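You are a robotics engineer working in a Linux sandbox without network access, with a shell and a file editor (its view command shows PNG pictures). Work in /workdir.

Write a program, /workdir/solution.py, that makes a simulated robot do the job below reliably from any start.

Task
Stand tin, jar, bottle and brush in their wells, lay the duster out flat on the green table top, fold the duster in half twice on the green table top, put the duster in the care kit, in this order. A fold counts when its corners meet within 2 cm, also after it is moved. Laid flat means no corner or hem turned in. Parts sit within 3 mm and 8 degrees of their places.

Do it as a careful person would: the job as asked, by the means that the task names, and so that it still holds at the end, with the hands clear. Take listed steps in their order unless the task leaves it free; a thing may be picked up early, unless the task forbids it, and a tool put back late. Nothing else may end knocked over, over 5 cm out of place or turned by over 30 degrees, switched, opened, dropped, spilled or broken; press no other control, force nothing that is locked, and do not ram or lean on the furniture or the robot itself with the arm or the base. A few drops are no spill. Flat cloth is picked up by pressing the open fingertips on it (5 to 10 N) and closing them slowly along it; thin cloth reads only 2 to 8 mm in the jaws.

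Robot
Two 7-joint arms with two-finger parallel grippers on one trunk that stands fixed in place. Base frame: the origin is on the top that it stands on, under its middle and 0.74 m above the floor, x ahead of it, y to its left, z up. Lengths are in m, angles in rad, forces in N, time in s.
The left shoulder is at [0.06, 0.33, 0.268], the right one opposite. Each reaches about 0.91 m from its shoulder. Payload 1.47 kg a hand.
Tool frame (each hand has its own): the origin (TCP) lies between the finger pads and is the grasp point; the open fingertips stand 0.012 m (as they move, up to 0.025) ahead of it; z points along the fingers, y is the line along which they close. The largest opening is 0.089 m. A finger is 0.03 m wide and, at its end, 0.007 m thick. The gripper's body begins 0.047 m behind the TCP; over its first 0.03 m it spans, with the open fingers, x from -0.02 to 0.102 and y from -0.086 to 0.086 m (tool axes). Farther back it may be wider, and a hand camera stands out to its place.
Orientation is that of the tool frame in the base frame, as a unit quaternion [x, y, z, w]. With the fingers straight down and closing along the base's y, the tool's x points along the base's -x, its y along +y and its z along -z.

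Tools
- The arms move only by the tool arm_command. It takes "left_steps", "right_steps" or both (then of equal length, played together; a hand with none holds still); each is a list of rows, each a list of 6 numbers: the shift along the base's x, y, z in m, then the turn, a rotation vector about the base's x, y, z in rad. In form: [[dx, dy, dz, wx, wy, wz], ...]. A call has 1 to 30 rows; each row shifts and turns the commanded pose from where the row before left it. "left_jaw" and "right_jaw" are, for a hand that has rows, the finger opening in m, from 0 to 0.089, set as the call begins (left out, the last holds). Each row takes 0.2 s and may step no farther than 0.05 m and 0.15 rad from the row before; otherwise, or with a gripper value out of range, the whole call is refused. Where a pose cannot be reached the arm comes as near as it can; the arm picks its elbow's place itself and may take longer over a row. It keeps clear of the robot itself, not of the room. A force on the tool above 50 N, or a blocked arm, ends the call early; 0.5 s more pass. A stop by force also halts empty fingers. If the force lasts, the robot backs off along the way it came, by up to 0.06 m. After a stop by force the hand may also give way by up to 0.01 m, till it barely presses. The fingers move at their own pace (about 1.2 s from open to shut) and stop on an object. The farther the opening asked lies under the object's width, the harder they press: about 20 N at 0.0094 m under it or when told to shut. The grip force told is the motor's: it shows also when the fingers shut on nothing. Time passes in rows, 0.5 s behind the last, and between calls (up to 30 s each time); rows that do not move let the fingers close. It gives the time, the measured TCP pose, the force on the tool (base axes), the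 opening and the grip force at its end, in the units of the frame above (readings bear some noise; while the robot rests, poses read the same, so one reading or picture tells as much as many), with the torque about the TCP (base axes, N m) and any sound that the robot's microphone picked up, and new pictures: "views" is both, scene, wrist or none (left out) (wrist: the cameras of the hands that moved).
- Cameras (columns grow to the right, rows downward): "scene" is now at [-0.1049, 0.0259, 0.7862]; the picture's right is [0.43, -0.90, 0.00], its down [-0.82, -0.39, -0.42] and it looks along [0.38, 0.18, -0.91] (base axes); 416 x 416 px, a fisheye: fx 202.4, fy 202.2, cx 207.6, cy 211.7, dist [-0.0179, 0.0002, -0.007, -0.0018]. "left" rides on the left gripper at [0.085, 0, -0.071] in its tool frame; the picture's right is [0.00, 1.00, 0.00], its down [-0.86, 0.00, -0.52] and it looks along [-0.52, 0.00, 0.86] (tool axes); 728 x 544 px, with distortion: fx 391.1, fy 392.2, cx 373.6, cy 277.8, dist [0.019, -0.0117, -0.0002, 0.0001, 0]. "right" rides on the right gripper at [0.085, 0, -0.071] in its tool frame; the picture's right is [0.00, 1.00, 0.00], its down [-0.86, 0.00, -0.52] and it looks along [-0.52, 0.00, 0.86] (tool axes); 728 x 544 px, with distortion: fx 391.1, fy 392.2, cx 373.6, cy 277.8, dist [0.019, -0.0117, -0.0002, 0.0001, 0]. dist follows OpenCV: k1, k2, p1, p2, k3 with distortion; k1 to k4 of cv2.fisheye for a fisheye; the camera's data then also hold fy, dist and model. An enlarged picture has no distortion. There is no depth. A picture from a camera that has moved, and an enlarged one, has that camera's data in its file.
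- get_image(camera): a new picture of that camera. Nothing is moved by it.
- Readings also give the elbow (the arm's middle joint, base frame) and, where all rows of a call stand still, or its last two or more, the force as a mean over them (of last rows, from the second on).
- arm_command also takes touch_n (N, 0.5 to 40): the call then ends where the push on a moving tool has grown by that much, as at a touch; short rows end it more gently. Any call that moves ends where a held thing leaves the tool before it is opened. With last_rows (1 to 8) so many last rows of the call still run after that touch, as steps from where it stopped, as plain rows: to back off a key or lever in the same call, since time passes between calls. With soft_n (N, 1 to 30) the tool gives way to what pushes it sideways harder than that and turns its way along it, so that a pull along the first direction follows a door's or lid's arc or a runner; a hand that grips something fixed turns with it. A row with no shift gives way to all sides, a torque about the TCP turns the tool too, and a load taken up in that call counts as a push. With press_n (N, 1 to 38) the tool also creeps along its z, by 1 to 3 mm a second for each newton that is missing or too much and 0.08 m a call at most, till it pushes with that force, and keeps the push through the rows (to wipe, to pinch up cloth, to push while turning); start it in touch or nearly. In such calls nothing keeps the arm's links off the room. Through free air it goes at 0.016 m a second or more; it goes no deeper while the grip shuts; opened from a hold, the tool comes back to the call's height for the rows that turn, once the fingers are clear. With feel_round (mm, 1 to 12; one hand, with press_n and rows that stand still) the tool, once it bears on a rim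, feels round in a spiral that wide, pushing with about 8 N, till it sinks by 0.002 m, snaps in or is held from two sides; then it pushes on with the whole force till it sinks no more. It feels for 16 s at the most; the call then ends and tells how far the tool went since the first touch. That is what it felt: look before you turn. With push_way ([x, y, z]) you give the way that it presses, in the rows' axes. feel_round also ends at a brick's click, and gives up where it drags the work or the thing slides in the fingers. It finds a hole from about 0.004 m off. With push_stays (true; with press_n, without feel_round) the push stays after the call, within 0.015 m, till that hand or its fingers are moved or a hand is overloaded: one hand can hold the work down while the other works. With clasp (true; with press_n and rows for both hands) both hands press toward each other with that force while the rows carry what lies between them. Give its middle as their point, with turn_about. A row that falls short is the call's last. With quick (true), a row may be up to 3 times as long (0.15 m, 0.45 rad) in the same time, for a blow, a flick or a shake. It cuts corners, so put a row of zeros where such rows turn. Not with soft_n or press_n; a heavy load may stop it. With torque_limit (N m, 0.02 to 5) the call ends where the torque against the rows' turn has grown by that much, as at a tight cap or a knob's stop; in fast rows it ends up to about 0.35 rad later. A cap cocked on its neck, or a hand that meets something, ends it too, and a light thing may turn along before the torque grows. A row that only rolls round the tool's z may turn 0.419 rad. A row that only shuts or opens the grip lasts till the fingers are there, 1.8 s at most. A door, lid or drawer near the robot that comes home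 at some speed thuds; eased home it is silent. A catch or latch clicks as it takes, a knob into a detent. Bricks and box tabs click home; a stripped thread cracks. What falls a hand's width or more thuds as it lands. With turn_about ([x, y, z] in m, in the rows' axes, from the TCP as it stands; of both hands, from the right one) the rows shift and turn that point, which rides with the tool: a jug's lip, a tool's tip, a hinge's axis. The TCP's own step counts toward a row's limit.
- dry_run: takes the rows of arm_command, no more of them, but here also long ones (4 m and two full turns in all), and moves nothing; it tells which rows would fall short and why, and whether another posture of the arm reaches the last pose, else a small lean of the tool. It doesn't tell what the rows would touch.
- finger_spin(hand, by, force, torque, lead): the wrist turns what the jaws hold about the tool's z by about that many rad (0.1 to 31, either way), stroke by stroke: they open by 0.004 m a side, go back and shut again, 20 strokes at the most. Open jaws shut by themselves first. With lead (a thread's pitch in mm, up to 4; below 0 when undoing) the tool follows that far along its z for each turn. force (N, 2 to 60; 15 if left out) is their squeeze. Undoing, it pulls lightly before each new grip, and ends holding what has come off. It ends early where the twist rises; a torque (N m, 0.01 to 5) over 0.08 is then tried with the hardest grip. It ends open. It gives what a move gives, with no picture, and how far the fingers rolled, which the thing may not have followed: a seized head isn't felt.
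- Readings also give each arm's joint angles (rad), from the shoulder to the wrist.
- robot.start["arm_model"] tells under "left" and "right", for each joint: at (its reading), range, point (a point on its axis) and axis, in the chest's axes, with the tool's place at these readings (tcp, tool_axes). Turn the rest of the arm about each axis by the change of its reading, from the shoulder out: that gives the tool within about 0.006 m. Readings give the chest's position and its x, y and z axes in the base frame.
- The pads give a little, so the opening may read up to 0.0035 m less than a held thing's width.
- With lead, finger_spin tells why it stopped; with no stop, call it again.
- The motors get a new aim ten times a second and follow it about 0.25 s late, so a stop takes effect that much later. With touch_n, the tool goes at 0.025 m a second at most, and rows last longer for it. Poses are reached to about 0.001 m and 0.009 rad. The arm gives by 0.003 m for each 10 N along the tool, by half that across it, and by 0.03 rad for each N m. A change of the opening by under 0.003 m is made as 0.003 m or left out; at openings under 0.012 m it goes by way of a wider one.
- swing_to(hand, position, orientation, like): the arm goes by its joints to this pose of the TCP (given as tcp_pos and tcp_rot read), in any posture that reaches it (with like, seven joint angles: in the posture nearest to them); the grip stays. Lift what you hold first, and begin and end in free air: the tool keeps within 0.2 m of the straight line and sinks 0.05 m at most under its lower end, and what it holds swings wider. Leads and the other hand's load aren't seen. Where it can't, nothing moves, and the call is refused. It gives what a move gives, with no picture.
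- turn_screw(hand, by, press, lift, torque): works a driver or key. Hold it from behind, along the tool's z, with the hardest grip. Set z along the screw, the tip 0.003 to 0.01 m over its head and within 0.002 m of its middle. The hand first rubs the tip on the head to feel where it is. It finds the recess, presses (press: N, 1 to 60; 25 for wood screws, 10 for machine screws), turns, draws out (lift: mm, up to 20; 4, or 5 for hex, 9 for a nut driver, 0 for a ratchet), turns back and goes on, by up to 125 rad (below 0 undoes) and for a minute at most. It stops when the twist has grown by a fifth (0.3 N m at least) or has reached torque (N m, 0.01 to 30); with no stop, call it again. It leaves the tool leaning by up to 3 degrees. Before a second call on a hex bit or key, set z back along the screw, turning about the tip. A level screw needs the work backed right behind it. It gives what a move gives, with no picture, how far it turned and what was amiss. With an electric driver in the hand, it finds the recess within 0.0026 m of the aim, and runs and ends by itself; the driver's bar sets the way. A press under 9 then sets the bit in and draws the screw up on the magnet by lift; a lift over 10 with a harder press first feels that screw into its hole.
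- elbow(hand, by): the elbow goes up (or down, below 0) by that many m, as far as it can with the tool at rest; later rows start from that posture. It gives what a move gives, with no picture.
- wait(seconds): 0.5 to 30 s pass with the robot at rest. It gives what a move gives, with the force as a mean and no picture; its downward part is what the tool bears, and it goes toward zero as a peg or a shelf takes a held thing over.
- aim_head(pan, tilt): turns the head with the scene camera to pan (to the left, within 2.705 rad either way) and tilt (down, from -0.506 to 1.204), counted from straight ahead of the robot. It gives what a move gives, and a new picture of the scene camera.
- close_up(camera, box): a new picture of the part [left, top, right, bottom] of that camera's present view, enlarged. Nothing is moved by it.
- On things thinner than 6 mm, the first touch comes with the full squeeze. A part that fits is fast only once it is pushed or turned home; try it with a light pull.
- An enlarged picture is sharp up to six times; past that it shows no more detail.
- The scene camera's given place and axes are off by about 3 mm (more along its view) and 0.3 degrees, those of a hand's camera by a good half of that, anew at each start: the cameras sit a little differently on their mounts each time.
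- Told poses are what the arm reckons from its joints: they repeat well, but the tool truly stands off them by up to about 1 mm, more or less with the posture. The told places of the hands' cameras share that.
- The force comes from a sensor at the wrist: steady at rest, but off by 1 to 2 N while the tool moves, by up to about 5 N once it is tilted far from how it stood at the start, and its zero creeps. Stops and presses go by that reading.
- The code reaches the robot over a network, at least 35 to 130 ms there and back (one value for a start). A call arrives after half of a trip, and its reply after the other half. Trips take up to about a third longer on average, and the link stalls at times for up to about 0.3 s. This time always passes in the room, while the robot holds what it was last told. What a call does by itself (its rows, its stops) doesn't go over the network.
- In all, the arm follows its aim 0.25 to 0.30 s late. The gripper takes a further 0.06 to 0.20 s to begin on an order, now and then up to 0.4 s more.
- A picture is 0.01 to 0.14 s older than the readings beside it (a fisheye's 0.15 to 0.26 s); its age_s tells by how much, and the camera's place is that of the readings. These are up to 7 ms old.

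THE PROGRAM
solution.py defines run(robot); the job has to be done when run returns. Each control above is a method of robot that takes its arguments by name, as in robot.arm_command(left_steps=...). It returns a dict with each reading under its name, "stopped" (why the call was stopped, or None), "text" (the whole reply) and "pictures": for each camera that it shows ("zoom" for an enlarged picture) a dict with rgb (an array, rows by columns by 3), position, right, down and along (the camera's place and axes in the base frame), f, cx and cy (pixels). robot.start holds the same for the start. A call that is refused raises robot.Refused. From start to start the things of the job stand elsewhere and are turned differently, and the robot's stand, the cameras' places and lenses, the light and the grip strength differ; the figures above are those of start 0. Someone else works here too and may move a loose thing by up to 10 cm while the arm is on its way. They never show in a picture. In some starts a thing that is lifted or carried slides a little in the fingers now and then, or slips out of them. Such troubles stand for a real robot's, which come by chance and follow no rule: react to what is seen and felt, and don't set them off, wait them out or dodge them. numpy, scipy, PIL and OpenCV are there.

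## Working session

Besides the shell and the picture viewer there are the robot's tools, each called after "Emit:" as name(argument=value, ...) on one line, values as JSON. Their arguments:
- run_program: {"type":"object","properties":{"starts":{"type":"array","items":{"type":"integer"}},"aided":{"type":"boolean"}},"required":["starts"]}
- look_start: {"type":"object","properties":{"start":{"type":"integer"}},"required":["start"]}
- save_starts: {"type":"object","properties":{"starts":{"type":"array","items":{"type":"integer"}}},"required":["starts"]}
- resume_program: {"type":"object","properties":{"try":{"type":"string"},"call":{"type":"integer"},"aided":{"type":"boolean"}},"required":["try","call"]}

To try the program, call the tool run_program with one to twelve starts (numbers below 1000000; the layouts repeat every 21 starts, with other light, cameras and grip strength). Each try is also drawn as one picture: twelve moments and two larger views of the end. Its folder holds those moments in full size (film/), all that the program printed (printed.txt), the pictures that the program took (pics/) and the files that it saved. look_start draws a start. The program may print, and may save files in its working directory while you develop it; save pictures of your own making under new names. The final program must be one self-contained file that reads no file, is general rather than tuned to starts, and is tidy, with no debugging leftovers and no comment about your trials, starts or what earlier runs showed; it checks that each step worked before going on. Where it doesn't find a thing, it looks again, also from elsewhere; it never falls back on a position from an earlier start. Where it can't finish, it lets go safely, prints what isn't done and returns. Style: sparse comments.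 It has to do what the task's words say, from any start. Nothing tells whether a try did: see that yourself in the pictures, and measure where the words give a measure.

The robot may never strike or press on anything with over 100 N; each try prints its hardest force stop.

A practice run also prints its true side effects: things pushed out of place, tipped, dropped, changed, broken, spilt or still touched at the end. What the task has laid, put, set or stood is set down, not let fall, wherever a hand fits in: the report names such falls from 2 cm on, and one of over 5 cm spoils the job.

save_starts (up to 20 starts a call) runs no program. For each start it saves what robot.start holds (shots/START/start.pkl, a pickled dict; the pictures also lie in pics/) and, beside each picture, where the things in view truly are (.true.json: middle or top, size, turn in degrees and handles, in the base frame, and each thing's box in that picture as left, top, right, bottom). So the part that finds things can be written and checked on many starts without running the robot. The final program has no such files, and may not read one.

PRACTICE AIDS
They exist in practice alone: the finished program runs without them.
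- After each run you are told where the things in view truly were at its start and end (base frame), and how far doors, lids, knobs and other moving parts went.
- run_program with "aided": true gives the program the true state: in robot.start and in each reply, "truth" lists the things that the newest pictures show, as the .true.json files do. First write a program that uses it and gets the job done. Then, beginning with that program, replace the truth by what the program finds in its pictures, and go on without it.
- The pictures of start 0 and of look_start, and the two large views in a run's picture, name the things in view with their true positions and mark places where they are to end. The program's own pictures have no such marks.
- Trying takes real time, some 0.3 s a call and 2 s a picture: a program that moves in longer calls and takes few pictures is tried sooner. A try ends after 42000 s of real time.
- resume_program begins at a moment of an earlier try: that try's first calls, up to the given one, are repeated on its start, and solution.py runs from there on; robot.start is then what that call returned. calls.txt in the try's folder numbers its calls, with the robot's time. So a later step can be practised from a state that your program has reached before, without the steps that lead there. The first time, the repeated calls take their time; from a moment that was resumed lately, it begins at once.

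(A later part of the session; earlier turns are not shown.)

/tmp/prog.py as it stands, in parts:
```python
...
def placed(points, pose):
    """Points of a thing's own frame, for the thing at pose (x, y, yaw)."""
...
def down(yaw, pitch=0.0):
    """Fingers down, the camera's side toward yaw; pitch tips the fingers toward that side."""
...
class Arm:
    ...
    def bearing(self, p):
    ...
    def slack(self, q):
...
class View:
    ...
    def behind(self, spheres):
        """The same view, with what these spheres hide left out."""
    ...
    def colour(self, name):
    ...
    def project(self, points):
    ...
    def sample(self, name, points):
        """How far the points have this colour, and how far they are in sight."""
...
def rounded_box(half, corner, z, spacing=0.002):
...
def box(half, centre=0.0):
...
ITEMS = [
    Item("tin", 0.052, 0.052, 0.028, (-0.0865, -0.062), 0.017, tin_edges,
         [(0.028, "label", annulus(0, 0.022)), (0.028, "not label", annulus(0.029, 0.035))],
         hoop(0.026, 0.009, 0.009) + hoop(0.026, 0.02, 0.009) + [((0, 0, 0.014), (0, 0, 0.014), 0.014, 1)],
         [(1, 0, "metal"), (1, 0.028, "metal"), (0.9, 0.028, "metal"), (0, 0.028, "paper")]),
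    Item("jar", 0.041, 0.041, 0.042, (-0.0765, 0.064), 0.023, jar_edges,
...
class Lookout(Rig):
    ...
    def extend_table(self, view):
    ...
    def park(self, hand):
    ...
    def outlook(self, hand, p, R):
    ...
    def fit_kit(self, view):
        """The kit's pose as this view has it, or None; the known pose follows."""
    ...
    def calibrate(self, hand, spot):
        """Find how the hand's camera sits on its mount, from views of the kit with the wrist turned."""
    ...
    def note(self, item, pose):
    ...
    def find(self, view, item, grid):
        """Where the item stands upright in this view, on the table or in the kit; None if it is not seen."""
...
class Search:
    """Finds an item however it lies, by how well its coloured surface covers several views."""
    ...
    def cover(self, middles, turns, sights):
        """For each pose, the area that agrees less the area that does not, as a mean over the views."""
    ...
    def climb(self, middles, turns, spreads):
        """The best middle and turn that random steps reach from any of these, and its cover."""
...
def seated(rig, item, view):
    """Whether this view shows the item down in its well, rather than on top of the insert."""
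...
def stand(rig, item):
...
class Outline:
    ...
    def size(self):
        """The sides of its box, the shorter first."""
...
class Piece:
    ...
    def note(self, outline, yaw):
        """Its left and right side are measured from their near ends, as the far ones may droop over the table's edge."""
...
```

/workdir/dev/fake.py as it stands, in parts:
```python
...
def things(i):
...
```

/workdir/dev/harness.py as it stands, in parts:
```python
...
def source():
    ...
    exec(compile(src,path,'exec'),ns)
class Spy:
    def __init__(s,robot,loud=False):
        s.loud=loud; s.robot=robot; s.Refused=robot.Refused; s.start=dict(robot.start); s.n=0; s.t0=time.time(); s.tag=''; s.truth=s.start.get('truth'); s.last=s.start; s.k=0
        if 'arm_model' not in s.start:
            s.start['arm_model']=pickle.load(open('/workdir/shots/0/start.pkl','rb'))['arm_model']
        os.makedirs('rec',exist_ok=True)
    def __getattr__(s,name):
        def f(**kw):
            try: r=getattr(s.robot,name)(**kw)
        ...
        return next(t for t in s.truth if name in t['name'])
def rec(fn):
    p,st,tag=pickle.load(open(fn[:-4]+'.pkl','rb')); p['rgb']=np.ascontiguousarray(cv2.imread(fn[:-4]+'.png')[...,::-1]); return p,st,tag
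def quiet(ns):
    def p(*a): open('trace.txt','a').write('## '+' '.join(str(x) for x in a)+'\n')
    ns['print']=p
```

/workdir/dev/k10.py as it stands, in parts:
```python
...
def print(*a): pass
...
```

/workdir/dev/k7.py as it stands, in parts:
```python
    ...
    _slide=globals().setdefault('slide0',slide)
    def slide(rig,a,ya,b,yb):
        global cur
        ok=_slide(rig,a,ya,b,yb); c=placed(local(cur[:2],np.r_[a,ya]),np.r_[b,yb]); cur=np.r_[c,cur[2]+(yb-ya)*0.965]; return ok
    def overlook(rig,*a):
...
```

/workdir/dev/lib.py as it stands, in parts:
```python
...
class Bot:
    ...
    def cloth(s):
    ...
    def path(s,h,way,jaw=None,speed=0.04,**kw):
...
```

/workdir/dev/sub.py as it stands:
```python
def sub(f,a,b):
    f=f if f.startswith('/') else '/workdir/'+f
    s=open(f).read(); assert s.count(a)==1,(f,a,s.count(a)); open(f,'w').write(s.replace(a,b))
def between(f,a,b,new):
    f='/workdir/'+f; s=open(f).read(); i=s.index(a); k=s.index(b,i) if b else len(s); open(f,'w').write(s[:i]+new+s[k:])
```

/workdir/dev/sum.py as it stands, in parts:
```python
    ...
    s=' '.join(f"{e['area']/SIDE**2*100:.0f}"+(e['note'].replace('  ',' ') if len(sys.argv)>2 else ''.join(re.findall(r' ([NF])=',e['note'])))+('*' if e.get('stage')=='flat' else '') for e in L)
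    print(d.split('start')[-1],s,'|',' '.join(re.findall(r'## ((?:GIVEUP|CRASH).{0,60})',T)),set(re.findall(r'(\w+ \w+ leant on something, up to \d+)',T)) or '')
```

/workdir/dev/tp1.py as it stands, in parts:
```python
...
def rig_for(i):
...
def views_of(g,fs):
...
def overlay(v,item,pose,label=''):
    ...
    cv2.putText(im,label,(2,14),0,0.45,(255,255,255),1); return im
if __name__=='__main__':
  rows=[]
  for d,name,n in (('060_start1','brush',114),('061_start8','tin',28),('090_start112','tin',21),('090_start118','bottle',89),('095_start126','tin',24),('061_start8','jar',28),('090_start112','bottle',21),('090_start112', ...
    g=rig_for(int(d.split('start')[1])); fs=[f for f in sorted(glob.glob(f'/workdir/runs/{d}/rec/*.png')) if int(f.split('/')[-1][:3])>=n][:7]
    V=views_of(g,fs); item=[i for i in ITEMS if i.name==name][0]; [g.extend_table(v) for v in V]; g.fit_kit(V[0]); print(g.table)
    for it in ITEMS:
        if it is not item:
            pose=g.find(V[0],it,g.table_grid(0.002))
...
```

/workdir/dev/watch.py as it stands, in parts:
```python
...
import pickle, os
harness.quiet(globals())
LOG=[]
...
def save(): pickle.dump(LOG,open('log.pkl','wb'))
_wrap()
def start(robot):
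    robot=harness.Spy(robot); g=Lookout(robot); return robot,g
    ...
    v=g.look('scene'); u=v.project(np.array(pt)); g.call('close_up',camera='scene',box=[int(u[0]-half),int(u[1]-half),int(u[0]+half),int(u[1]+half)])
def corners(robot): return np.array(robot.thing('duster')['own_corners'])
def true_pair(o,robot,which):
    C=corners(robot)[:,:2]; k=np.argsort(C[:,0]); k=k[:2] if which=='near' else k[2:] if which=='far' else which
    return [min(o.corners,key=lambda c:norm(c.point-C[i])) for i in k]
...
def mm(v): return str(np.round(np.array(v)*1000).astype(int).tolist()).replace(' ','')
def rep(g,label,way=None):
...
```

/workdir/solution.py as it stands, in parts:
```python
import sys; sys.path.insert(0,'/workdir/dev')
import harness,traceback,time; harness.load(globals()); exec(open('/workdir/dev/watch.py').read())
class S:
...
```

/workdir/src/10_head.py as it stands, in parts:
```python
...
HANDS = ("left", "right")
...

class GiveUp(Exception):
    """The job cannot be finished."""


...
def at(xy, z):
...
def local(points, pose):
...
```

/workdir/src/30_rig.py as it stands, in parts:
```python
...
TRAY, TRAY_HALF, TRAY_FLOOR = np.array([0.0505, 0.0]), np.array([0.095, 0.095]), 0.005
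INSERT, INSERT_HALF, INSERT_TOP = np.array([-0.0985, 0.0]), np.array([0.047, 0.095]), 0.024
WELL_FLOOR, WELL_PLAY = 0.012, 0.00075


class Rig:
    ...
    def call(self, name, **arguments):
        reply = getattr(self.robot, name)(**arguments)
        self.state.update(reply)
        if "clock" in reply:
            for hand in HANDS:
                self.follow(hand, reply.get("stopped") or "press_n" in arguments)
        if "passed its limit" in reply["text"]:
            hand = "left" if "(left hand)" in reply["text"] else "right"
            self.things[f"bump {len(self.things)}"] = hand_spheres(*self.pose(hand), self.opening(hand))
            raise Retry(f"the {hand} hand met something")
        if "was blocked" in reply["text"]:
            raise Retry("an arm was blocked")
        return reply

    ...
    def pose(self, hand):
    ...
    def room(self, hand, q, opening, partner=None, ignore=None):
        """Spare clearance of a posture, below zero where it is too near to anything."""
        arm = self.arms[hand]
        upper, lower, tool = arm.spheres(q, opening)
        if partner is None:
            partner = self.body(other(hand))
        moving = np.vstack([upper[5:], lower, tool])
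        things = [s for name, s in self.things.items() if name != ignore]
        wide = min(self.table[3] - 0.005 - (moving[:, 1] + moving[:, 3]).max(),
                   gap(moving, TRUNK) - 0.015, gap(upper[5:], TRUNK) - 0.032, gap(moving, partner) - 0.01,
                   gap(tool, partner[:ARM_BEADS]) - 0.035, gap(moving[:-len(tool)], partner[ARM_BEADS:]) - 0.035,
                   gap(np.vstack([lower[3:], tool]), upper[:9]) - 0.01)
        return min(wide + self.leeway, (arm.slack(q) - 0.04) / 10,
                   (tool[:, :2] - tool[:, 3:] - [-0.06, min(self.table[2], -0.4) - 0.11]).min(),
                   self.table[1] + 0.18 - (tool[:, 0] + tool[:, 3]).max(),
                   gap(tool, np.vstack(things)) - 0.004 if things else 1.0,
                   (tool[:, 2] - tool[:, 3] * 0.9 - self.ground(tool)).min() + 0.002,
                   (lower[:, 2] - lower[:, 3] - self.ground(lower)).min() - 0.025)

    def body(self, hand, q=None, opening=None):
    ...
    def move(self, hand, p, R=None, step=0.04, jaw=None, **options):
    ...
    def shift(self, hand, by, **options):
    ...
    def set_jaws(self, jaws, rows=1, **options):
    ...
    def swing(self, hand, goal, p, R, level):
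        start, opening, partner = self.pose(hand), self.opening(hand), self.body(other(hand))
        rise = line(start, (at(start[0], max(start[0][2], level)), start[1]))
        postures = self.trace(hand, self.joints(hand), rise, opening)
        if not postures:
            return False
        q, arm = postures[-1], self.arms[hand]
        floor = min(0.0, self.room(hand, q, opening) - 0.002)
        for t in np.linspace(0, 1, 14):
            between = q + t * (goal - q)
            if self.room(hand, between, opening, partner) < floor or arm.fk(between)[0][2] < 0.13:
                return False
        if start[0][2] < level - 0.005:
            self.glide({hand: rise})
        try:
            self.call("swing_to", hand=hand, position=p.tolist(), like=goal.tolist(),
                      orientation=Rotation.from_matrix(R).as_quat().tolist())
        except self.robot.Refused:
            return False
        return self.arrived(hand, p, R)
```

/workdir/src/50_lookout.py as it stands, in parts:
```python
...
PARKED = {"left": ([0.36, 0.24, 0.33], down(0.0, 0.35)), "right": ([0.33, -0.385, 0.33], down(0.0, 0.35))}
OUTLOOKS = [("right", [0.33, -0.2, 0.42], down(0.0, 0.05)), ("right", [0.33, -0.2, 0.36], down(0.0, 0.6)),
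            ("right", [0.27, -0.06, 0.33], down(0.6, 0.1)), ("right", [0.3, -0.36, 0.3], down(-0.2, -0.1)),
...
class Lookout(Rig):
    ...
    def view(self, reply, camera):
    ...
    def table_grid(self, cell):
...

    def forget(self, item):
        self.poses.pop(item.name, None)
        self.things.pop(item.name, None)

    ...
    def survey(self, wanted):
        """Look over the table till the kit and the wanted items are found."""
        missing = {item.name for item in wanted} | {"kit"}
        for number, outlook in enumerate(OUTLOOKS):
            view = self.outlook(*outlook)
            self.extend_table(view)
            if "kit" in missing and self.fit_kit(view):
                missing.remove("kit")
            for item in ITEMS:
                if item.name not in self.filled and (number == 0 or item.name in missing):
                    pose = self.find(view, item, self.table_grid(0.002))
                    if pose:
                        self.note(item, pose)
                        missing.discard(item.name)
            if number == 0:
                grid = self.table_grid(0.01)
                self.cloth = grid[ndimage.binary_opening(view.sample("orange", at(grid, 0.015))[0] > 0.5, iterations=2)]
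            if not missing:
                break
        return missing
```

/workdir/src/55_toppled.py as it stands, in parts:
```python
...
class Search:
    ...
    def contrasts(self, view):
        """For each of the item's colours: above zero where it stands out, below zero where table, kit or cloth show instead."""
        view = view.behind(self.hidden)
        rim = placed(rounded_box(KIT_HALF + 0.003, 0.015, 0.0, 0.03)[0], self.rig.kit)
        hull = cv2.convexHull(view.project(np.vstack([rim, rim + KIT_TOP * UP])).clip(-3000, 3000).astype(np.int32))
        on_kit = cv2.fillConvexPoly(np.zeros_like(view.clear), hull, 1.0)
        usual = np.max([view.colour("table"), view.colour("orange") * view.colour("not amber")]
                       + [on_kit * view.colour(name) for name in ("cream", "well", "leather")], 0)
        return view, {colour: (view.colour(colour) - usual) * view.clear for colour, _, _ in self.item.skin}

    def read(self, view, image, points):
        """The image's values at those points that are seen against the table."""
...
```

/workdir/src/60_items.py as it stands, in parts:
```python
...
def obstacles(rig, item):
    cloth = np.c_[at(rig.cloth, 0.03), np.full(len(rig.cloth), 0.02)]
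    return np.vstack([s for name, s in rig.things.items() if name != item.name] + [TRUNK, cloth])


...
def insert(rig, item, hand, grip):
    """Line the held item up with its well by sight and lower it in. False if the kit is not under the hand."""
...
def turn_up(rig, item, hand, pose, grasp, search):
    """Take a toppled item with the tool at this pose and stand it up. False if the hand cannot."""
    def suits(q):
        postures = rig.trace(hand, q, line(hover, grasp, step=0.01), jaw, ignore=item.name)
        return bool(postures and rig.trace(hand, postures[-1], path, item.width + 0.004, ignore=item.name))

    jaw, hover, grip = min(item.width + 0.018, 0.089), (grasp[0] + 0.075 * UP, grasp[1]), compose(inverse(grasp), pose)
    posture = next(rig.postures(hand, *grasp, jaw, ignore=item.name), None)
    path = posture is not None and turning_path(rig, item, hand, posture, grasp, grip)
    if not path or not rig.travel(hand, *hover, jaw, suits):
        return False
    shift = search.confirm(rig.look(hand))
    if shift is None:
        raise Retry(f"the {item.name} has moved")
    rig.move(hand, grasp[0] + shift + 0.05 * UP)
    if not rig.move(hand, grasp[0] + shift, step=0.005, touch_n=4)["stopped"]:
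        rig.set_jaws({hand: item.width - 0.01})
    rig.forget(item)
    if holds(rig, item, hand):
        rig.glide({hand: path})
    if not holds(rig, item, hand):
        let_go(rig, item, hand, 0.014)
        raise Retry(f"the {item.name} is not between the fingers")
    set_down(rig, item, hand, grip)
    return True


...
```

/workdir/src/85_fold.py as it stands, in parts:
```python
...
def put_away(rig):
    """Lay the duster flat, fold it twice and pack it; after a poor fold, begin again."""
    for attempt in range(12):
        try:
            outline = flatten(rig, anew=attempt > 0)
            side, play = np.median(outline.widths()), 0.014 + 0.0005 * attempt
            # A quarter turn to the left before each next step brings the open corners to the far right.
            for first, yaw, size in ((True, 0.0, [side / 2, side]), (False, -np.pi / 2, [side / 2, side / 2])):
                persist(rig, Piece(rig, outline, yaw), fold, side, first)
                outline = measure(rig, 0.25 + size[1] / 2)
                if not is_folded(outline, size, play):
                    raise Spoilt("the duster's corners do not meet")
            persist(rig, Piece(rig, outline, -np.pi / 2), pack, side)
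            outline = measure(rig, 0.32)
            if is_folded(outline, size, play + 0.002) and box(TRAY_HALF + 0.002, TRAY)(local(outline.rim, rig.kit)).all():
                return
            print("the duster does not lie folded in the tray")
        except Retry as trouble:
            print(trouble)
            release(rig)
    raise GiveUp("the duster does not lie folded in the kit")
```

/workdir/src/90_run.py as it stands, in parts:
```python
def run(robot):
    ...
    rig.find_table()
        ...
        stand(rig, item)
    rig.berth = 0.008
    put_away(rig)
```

View /workdir/viz/m.png

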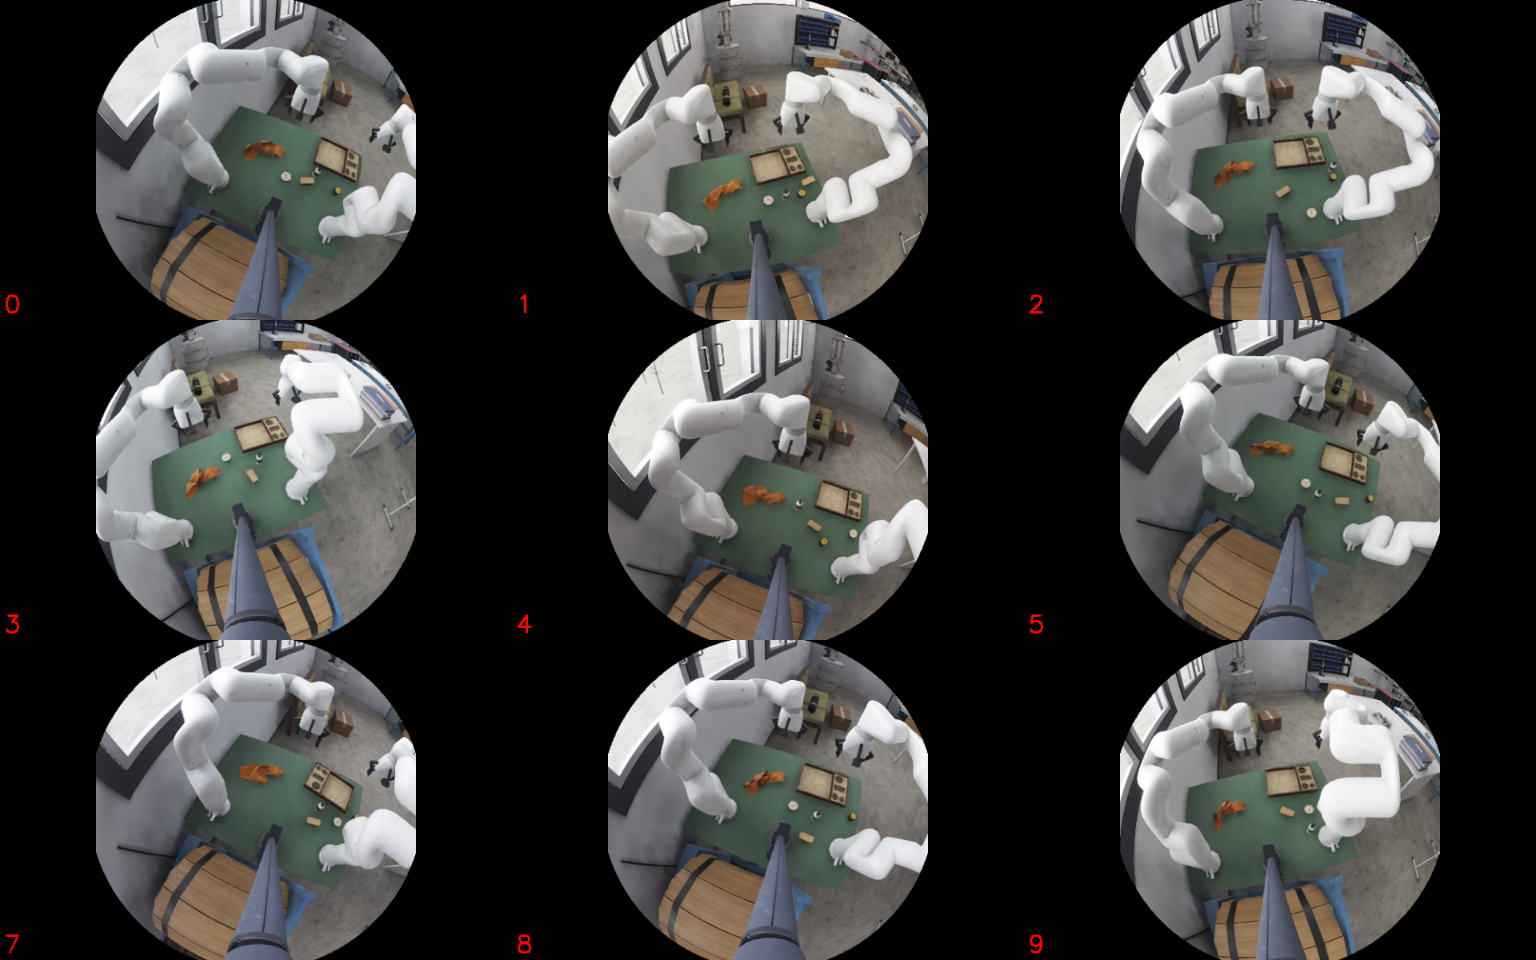

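```bash
cd /workdir && python - <<'E'
import sys; sys.path.insert(0,'dev')
from sub import *
sub('src/30_rig.py','''WELL_FLOOR, WELL_PLAY = 0.012, 0.00075
''','''WELL_FLOOR, WELL_PLAY = 0.012, 0.00075
ELBOW_ROOM = {"left": 0.262, "right": 0.21}
''')
sub('src/30_rig.py','''        return min(wide + self.leeway, (arm.slack(q) - 0.04) / 10,
''','''        return min(wide + self.leeway, (arm.slack(q) - 0.04) / 10, (moving[:, 0] - moving[:, 3]).min() + ELBOW_ROOM[hand],
''')
sub('src/50_lookout.py','("right", [0.33, -0.2, 0.36], down(0.0, 0.6))','("right", [0.37, -0.2, 0.36], down(0.0, 0.55))')
sub('src/55_toppled.py','''        usual = np.max([view.colour("table"), view.colour("orange") * view.colour("not amber")]
''','''        on_cloth = 1 - view.behind(self.rig.cloth_spheres()).clear
        usual = np.max([view.colour("table"), view.colour("orange") * view.colour("not amber"), on_cloth * view.colour("warm")]
''')
sub('src/50_lookout.py','''    def forget(self, item):
''','''    def cloth_spheres(self):
        return np.c_[at(self.cloth, 0.028), np.full(len(self.cloth), 0.022)]

    def forget(self, item):
''')
sub('src/60_items.py','''    cloth = np.c_[at(rig.cloth, 0.03), np.full(len(rig.cloth), 0.02)]
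    return np.vstack([s for name, s in rig.things.items() if name != item.name] + [TRUNK, cloth])
''','''    return np.vstack([s for name, s in rig.things.items() if name != item.name] + [TRUNK, rig.cloth_spheres()])
''')
sub('src/60_items.py','''    if not rig.move(hand, grasp[0] + shift, step=0.005, touch_n=4)["stopped"]:
        rig.set_jaws({hand: item.width - 0.01})
''','''    if rig.move(hand, grasp[0] + shift, step=0.005, touch_n=4)["stopped"]:
        rig.shift(hand, 0.0015 * UP)
    if rig.pose(hand)[0][2] < grasp[0][2] + 0.007:
        rig.set_jaws({hand: item.width - 0.01})
''')
s=open('dev/tp1.py').read()
s=s.replace("for d,name,n in ((","for d,name,n in (('123_start9','jar',42),('123_start9','jar',86),(")
s=s.replace("    for it in ITEMS:\n        if it is not item","    G=g.table_grid(0.01); g.cloth=G[ndimage.binary_opening(V[0].sample('orange',at(G,0.015))[0]>0.5,iterations=2)]\n    for it in ITEMS:\n        if it is not item")
open('dev/tp1.py','w').write(s)
E
python dev/tp1.py | grep cover
```

```text
123_start9 jar cover 0 err [-66. 366.  10.] tilt 118 90 3.2 s
123_start9 jar cover 0 err [-69. 373.   2.] tilt 114 90 3.2 s
060_start1 brush cover 0 err [-1.  0.  3.] tilt 83 90 6.5 s
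061_start8 tin cover 0 err [1. 0. 2.] tilt 83 84 2.3 s
090_start112 tin cover 0 err [ 3. -1.  2.] tilt 82 84 2.4 s
090_start118 bottle cover 0 err [-1.  2. -0.] tilt 90 90 4.0 s
095_start126 tin cover 0 err [ 2. -2. -5.] tilt 33 39 2.6 s
061_start8 jar cover 0 err [-1.  0.  3.] tilt 7 0 3.2 s
090_start112 bottle cover 0 err [3. 1. 4.] tilt 1 0 4.4 s
090_start112 brush cover 0 err [1. 1. 1.] tilt 1 0 6.8 s
```

```bash
cd /workdir && cat > /tmp/t.py <<'E'
exec(open('/workdir/dev/tp1.py').read().split("if __name__")[0])
d,name,n='123_start9','jar',42
g=rig_for(9); fs=[f for f in sorted(glob.glob(f'/workdir/runs/{d}/rec/*.png')) if int(f.split('/')[-1][:3])>=n][:7]
V=views_of(g,fs); item=ITEMS[1]; [g.extend_table(v) for v in V]; g.fit_kit(V[0])
G=g.table_grid(0.01); g.cloth=G[ndimage.binary_opening(V[0].sample('orange',at(G,0.015))[0]>0.5,iterations=2)]
print(len(g.cloth), g.cloth.min(0) if len(g.cloth) else 0, g.cloth.max(0) if len(g.cloth) else 0)
for it in ITEMS:
    if it is not item:
        pose=g.find(V[0],it,g.table_grid(0.002))
        if pose: g.note(it,pose)
s=Search(g,item,V); p=s.pose
print([round(float(s.cover((p[0]+p[1]@item.middle)[None],p[1][None],[x])[0]*1e6)) for x in s.sights])
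t=np.array([0.406,-0.184,0.026]); T=Rotation.from_quat(g.chance.normal(size=(60,4))).as_matrix()
m,R,c=s.climb(t[None].repeat(60,0),T,np.geomspace(0.008,0.001,15)); print(m,c*1e6,[round(float(s.cover(m,R,[x])[0]*1e6)) for x in s.sights])
q=(m[0]-R[0]@item.middle,R[0])
cv2.imwrite('/workdir/viz/m.png',np.vstack([np.hstack([overlay(v,item,P) for v in V]) for P in (p,q)]+[np.hstack([cv2.resize(v.raw[...,::-1],(700,523)) for v in V[:2]])]))
E
python /tmp/t.py
```

```text
18 [0.3125 0.09  ] [0.3525 0.14  ]
[1064, 1118, 0, 0, 7, 0, 0]
[[ 0.4064 -0.1862  0.0224]] -119.42471116633855 [14, -267, -315, -239, -199, 150, 20]
```

View /workdir/viz/m.png

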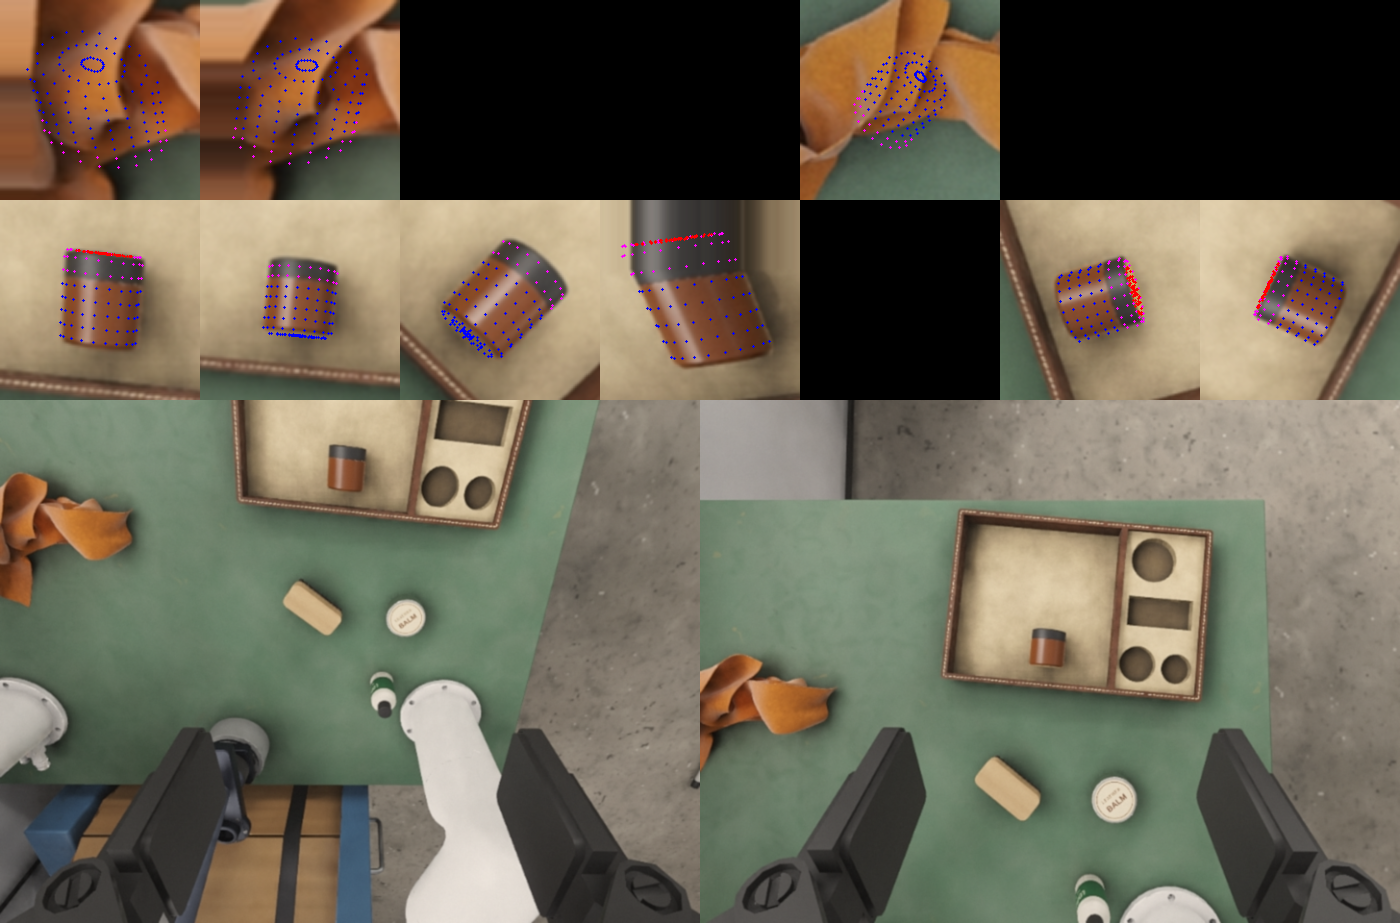

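```bash
cd /workdir && python - <<'E'
import sys; sys.path.insert(0,'dev')
from sub import *
between('src/55_toppled.py','        view = view.behind(self.hidden)','        return view, {colour','''        def hull(points):
            outline = cv2.convexHull(view.project(placed(points, self.rig.kit)).clip(-3000, 3000).astype(np.int32))
            return cv2.fillConvexPoly(np.zeros_like(view.clear), outline, 1.0)

        view = view.behind(self.hidden)
        rim, tray = (rounded_box(half, 0.005, 0.0, 0.03)[0][:, :2] for half in (KIT_HALF + 0.003, TRAY_HALF - 0.004))
        kit = hull(np.vstack([at(rim, 0.0), at(rim, KIT_TOP)]))
        walls = kit - hull(at(tray + TRAY, TRAY_FLOOR)) * hull(at(tray + TRAY, KIT_TOP))
        cloth = ndimage.uniform_filter(view.colour("orange") * view.colour("not amber"), int(0.05 * view.focal[0] / view.eye[2]))
        places = {"table": 1.0, "warm": cloth > 0.12, "cream": kit, "well": kit, "leather": walls}
        usual = np.max([where * view.colour(name) for name, where in places.items()], 0)
''')
sub('src/50_lookout.py','''    def cloth_spheres(self):
        return np.c_[at(self.cloth, 0.028), np.full(len(self.cloth), 0.022)]

''','')
sub('src/60_items.py','''    return np.vstack([s for name, s in rig.things.items() if name != item.name] + [TRUNK, rig.cloth_spheres()])
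''','''    cloth = np.c_[at(rig.cloth, 0.03), np.full(len(rig.cloth), 0.02)]
    return np.vstack([s for name, s in rig.things.items() if name != item.name] + [TRUNK, cloth])
''')
sub('src/50_lookout.py','''                self.cloth = grid[ndimage.binary_opening(view.sample("orange", at(grid, 0.015))[0] > 0.5, iterations=2)]
''','''                orange = view.sample("orange", at(grid, 0.015))[0] > 0.5
                self.cloth = grid[orange & ndimage.binary_dilation(ndimage.binary_erosion(orange, iterations=2), iterations=6)]
''')
E
python dev/tp1.py | grep cover; python /tmp/t.py
```

```text
123_start9 jar cover 0 err [ 1. -2. -1.] tilt 89 90 3.6 s
123_start9 jar cover 0 err [ 0. -2.  0.] tilt 91 90 3.3 s
060_start1 brush cover 0 err [-1.  0.  3.] tilt 83 90 7.6 s
061_start8 tin cover 0 err [1. 0. 2.] tilt 83 84 2.7 s
090_start112 tin cover 0 err [ 3. -1.  2.] tilt 82 84 2.6 s
090_start118 bottle cover 0 err [-1.  2. -0.] tilt 90 90 4.1 s
095_start126 tin cover 0 err [ 2. -2. -5.] tilt 33 39 2.4 s
061_start8 jar cover 0 err [-1.  0.  3.] tilt 7 0 3.0 s
090_start112 bottle cover 0 err [3. 1. 4.] tilt 1 0 4.5 s
090_start112 brush cover 0 err [1. 1. 1.] tilt 1 0 6.9 s
18 [0.3125 0.09  ] [0.3525 0.14  ]
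[816, 481, 380, 503, -142, 420, 483]
[[ 0.4065 -0.1868  0.0254]] 417.03060671335146 [820, 440, 373, 513, -127, 436, 464]
```

```bash
cd /workdir && python - <<'E'
import sys; sys.path.insert(0,'dev')
from sub import *
open('src/90_run.py','w').write('''def check_wells(rig):
    """See that every item still stands in its well, and stand again any that does not."""
    doubtful, spot = ITEMS, placed(INSERT / 2, rig.kit)
    for turn in (0.0, 1.2, -1.2):
        if doubtful:
            view = rig.outlook("right", at(spot, 0.19), down(rig.arms["right"].bearing(spot) + turn))
            doubtful = [item for item in doubtful if not seated(rig, item, view)]
    for item in doubtful:
        stand(rig, item)


def run(robot):
    rig = Lookout(robot)
    steps = {"finding the table": rig.find_table}
    steps |= {f"the {item.name} in its well": functools.partial(stand, rig, item) for item in ITEMS}
    steps |= {"checking the wells": functools.partial(check_wells, rig),
              "the duster laid flat, folded twice and put in the kit": functools.partial(put_away, rig),
              "the last check of the wells": functools.partial(check_wells, rig)}
    try:
        for name in list(steps):
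            steps[name]()
            del steps[name]
    except (GiveUp, Retry) as trouble:
        print(f"Stopped: {trouble}. Not done: {'; '.join(steps)}.")
    for clear in [functools.partial(release, rig)] + [functools.partial(rig.park, hand) for hand in HANDS]:
        with contextlib.suppress(Retry):
            clear()
''')
sub('src/10_head.py','''class GiveUp(Exception):''','''class Refusal(Retry):
    """The robot refused a call, and nothing moved."""


class GiveUp(Exception):''')
sub('src/30_rig.py','''        reply = getattr(self.robot, name)(**arguments)
''','''        try:
            reply = getattr(self.robot, name)(**arguments)
        except self.robot.Refused as refusal:
            raise Refusal(refusal) from refusal
''')
sub('src/30_rig.py','''        except self.robot.Refused:
            return False''','''        except Refusal:
            return False''')
sub('src/85_fold.py','''    for attempt in range(12):
        try:
            outline = flatten''','''    rig.berth = 0.008
    for attempt in range(12):
        try:
            if "left" not in rig.mounts and rig.park("right"):
                rig.calibrate("left", np.array([min(rig.kit[0], 0.4), max(rig.kit[1] + 0.06, -0.1)]))
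            outline = flatten''')
E
cat > dev/stats_body.py <<'E'
import traceback
LIMIT=5000
_run=run
def run(robot):
    robot=Spy(robot); t0=time.time(); G=globals(); R={}
    def truth(g,label):
        try: rep(g,label)
        except Exception: print(label); note(label)
    f0=is_folded
    def folded(o,size,play):
        g=R['g']; label='strip' if size[1]>0.2 else 'tray' if box(TRAY_HALF,TRAY)(local(o.centre,g.kit)) else 'packet'; ok=f0(o,size,play)
        print('CHECK',label,'n=',robot.n,'excess',((o.size()-size)*1000).round(),'fill',round(o.area/np.prod(size),2),ok,round(time.time()-t0))
        LOG[-1].update(stage=label,size=size); truth(g,label+'+-'[not ok]); return ok
    G['is_folded']=folded
    l0=flatten
    def flat(rig,*a,**k):
        R['g']=rig; robot.tag='cloth'; print('flatten n=',robot.n,round(time.time()-t0))
        if time.time()-t0>LIMIT-600: raise GiveUp('time')
        o=l0(rig,*a,**k); LOG[-1]['stage']='flat'; save(); print('FLAT n=',robot.n,round(time.time()-t0)); return o
    G['flatten']=flat
    a0=lay_anew
    def anew(rig,*a):
        if time.time()-t0>LIMIT: raise GiveUp('time')
        return a0(rig,*a)
    G['lay_anew']=anew
    def tell(name):
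        f=G[name]
        def told(*a,**k):
            print(name,'n=',robot.n); note(name[:4]); return f(*a,**k)
        G[name]=told
    for name in ('wipe_hem','bend_back','square_up','fold','pack','fetch','check_wells','mend'): tell(name)
    s0=seated
    def sat(rig,item,view):
        ok=s0(rig,item,view); print('seated',item.name,ok); return ok
    G['seated']=sat
    try: _run(robot); print('END',round(time.time()-t0))
    except Exception: print('CRASH',traceback.format_exc()[-900:].replace('\n',' '))
E
cat > dev/build.py <<'E'
"""build.py [body.py]: writes a self-contained solution.py; with a body, wrapped in the logging of dev/."""
import sys,re; sys.path.insert(0,'/workdir/dev')
import harness
s=harness.source()
if len(sys.argv)>1:
    h=open('/workdir/dev/harness.py').read(); w=open('/workdir/dev/watch.py').read()
    spy=h[h.index('class Spy'):h.index('def rec(')]+h[h.index('def quiet'):]
    spy=re.sub(r"        if 'arm_model' not in s.start:\n.*\n","",spy)
    w=w[:w.index('def start(')].replace('harness.','')+w[w.index('def corners('):w.index('def true_pair')]+w[w.index('def mm('):]
    s+='\n\nimport os, pickle, time\nnp.set_printoptions(precision=4, suppress=True, linewidth=170)\n'+spy+w+open(sys.argv[1]).read()
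open('/workdir/solution.py','w').write(s); compile(s,'solution.py','exec')
E
sed -i "s/(?:GIVEUP|CRASH)/(?:GIVEUP|CRASH|Stopped|END)/" dev/sum.py
python - <<'E'
s=open('/workdir/dev/k7.py').read()
s=s.replace("def slide(rig,a,ya,b,yb):","def slide(rig,A,B):").replace("ok=_slide(rig,a,ya,b,yb); c=placed(local(cur[:2],np.r_[a,ya]),np.r_[b,yb]); cur=np.r_[c,cur[2]+(yb-ya)*0.965]","ok=_slide(rig,A,B); c=placed(local(cur[:2],A),B); cur=np.r_[c,cur[2]+(B[2]-A[2])*0.965]")
open('/workdir/dev/k7.py','w').write(s)
E
python dev/build.py dev/stats_body.py; (python dev/k7.py 0 1 2 3 4 5 6 7 8 9 10 > /tmp/a & python dev/k7.py 11 12 13 14 15 16 17 18 19 20 > /tmp/b; wait; cat /tmp/a /tmp/b)
```

```text
0 F1 F2 packed 111 3 16
1 F1 F2 packed 115 6 28
2 F1 F2 packed 88 4 24
3 F1 F2 packed 107 4 17
4 F1 F2 packed 89 6 19
5 F1 F2 packed 147 4 32
6 F1 F2 packed 85 5 22
7 F1 F2 packed 111 3 18
8 F1 F2 packed 86 3 26
9 F1 F2 packed 107 2 17
10 F1 F2 packed 112 3 20
11 F1 F2 packed 86 4 14
12 F1 F2 packed 101 6 23
13 F1 F2 packed 109 4 17
14 F1 F2 packed 86 5 22
15 F1 F2 packed 89 5 22
16 F1 F2 packed 88 6 24
17 F1 F2 packed 93 1 24
18 F1 F2 packed 88 5 25
19 F1 F2 packed 88 7 31
20 F1 F2 packed 112 3 18
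```

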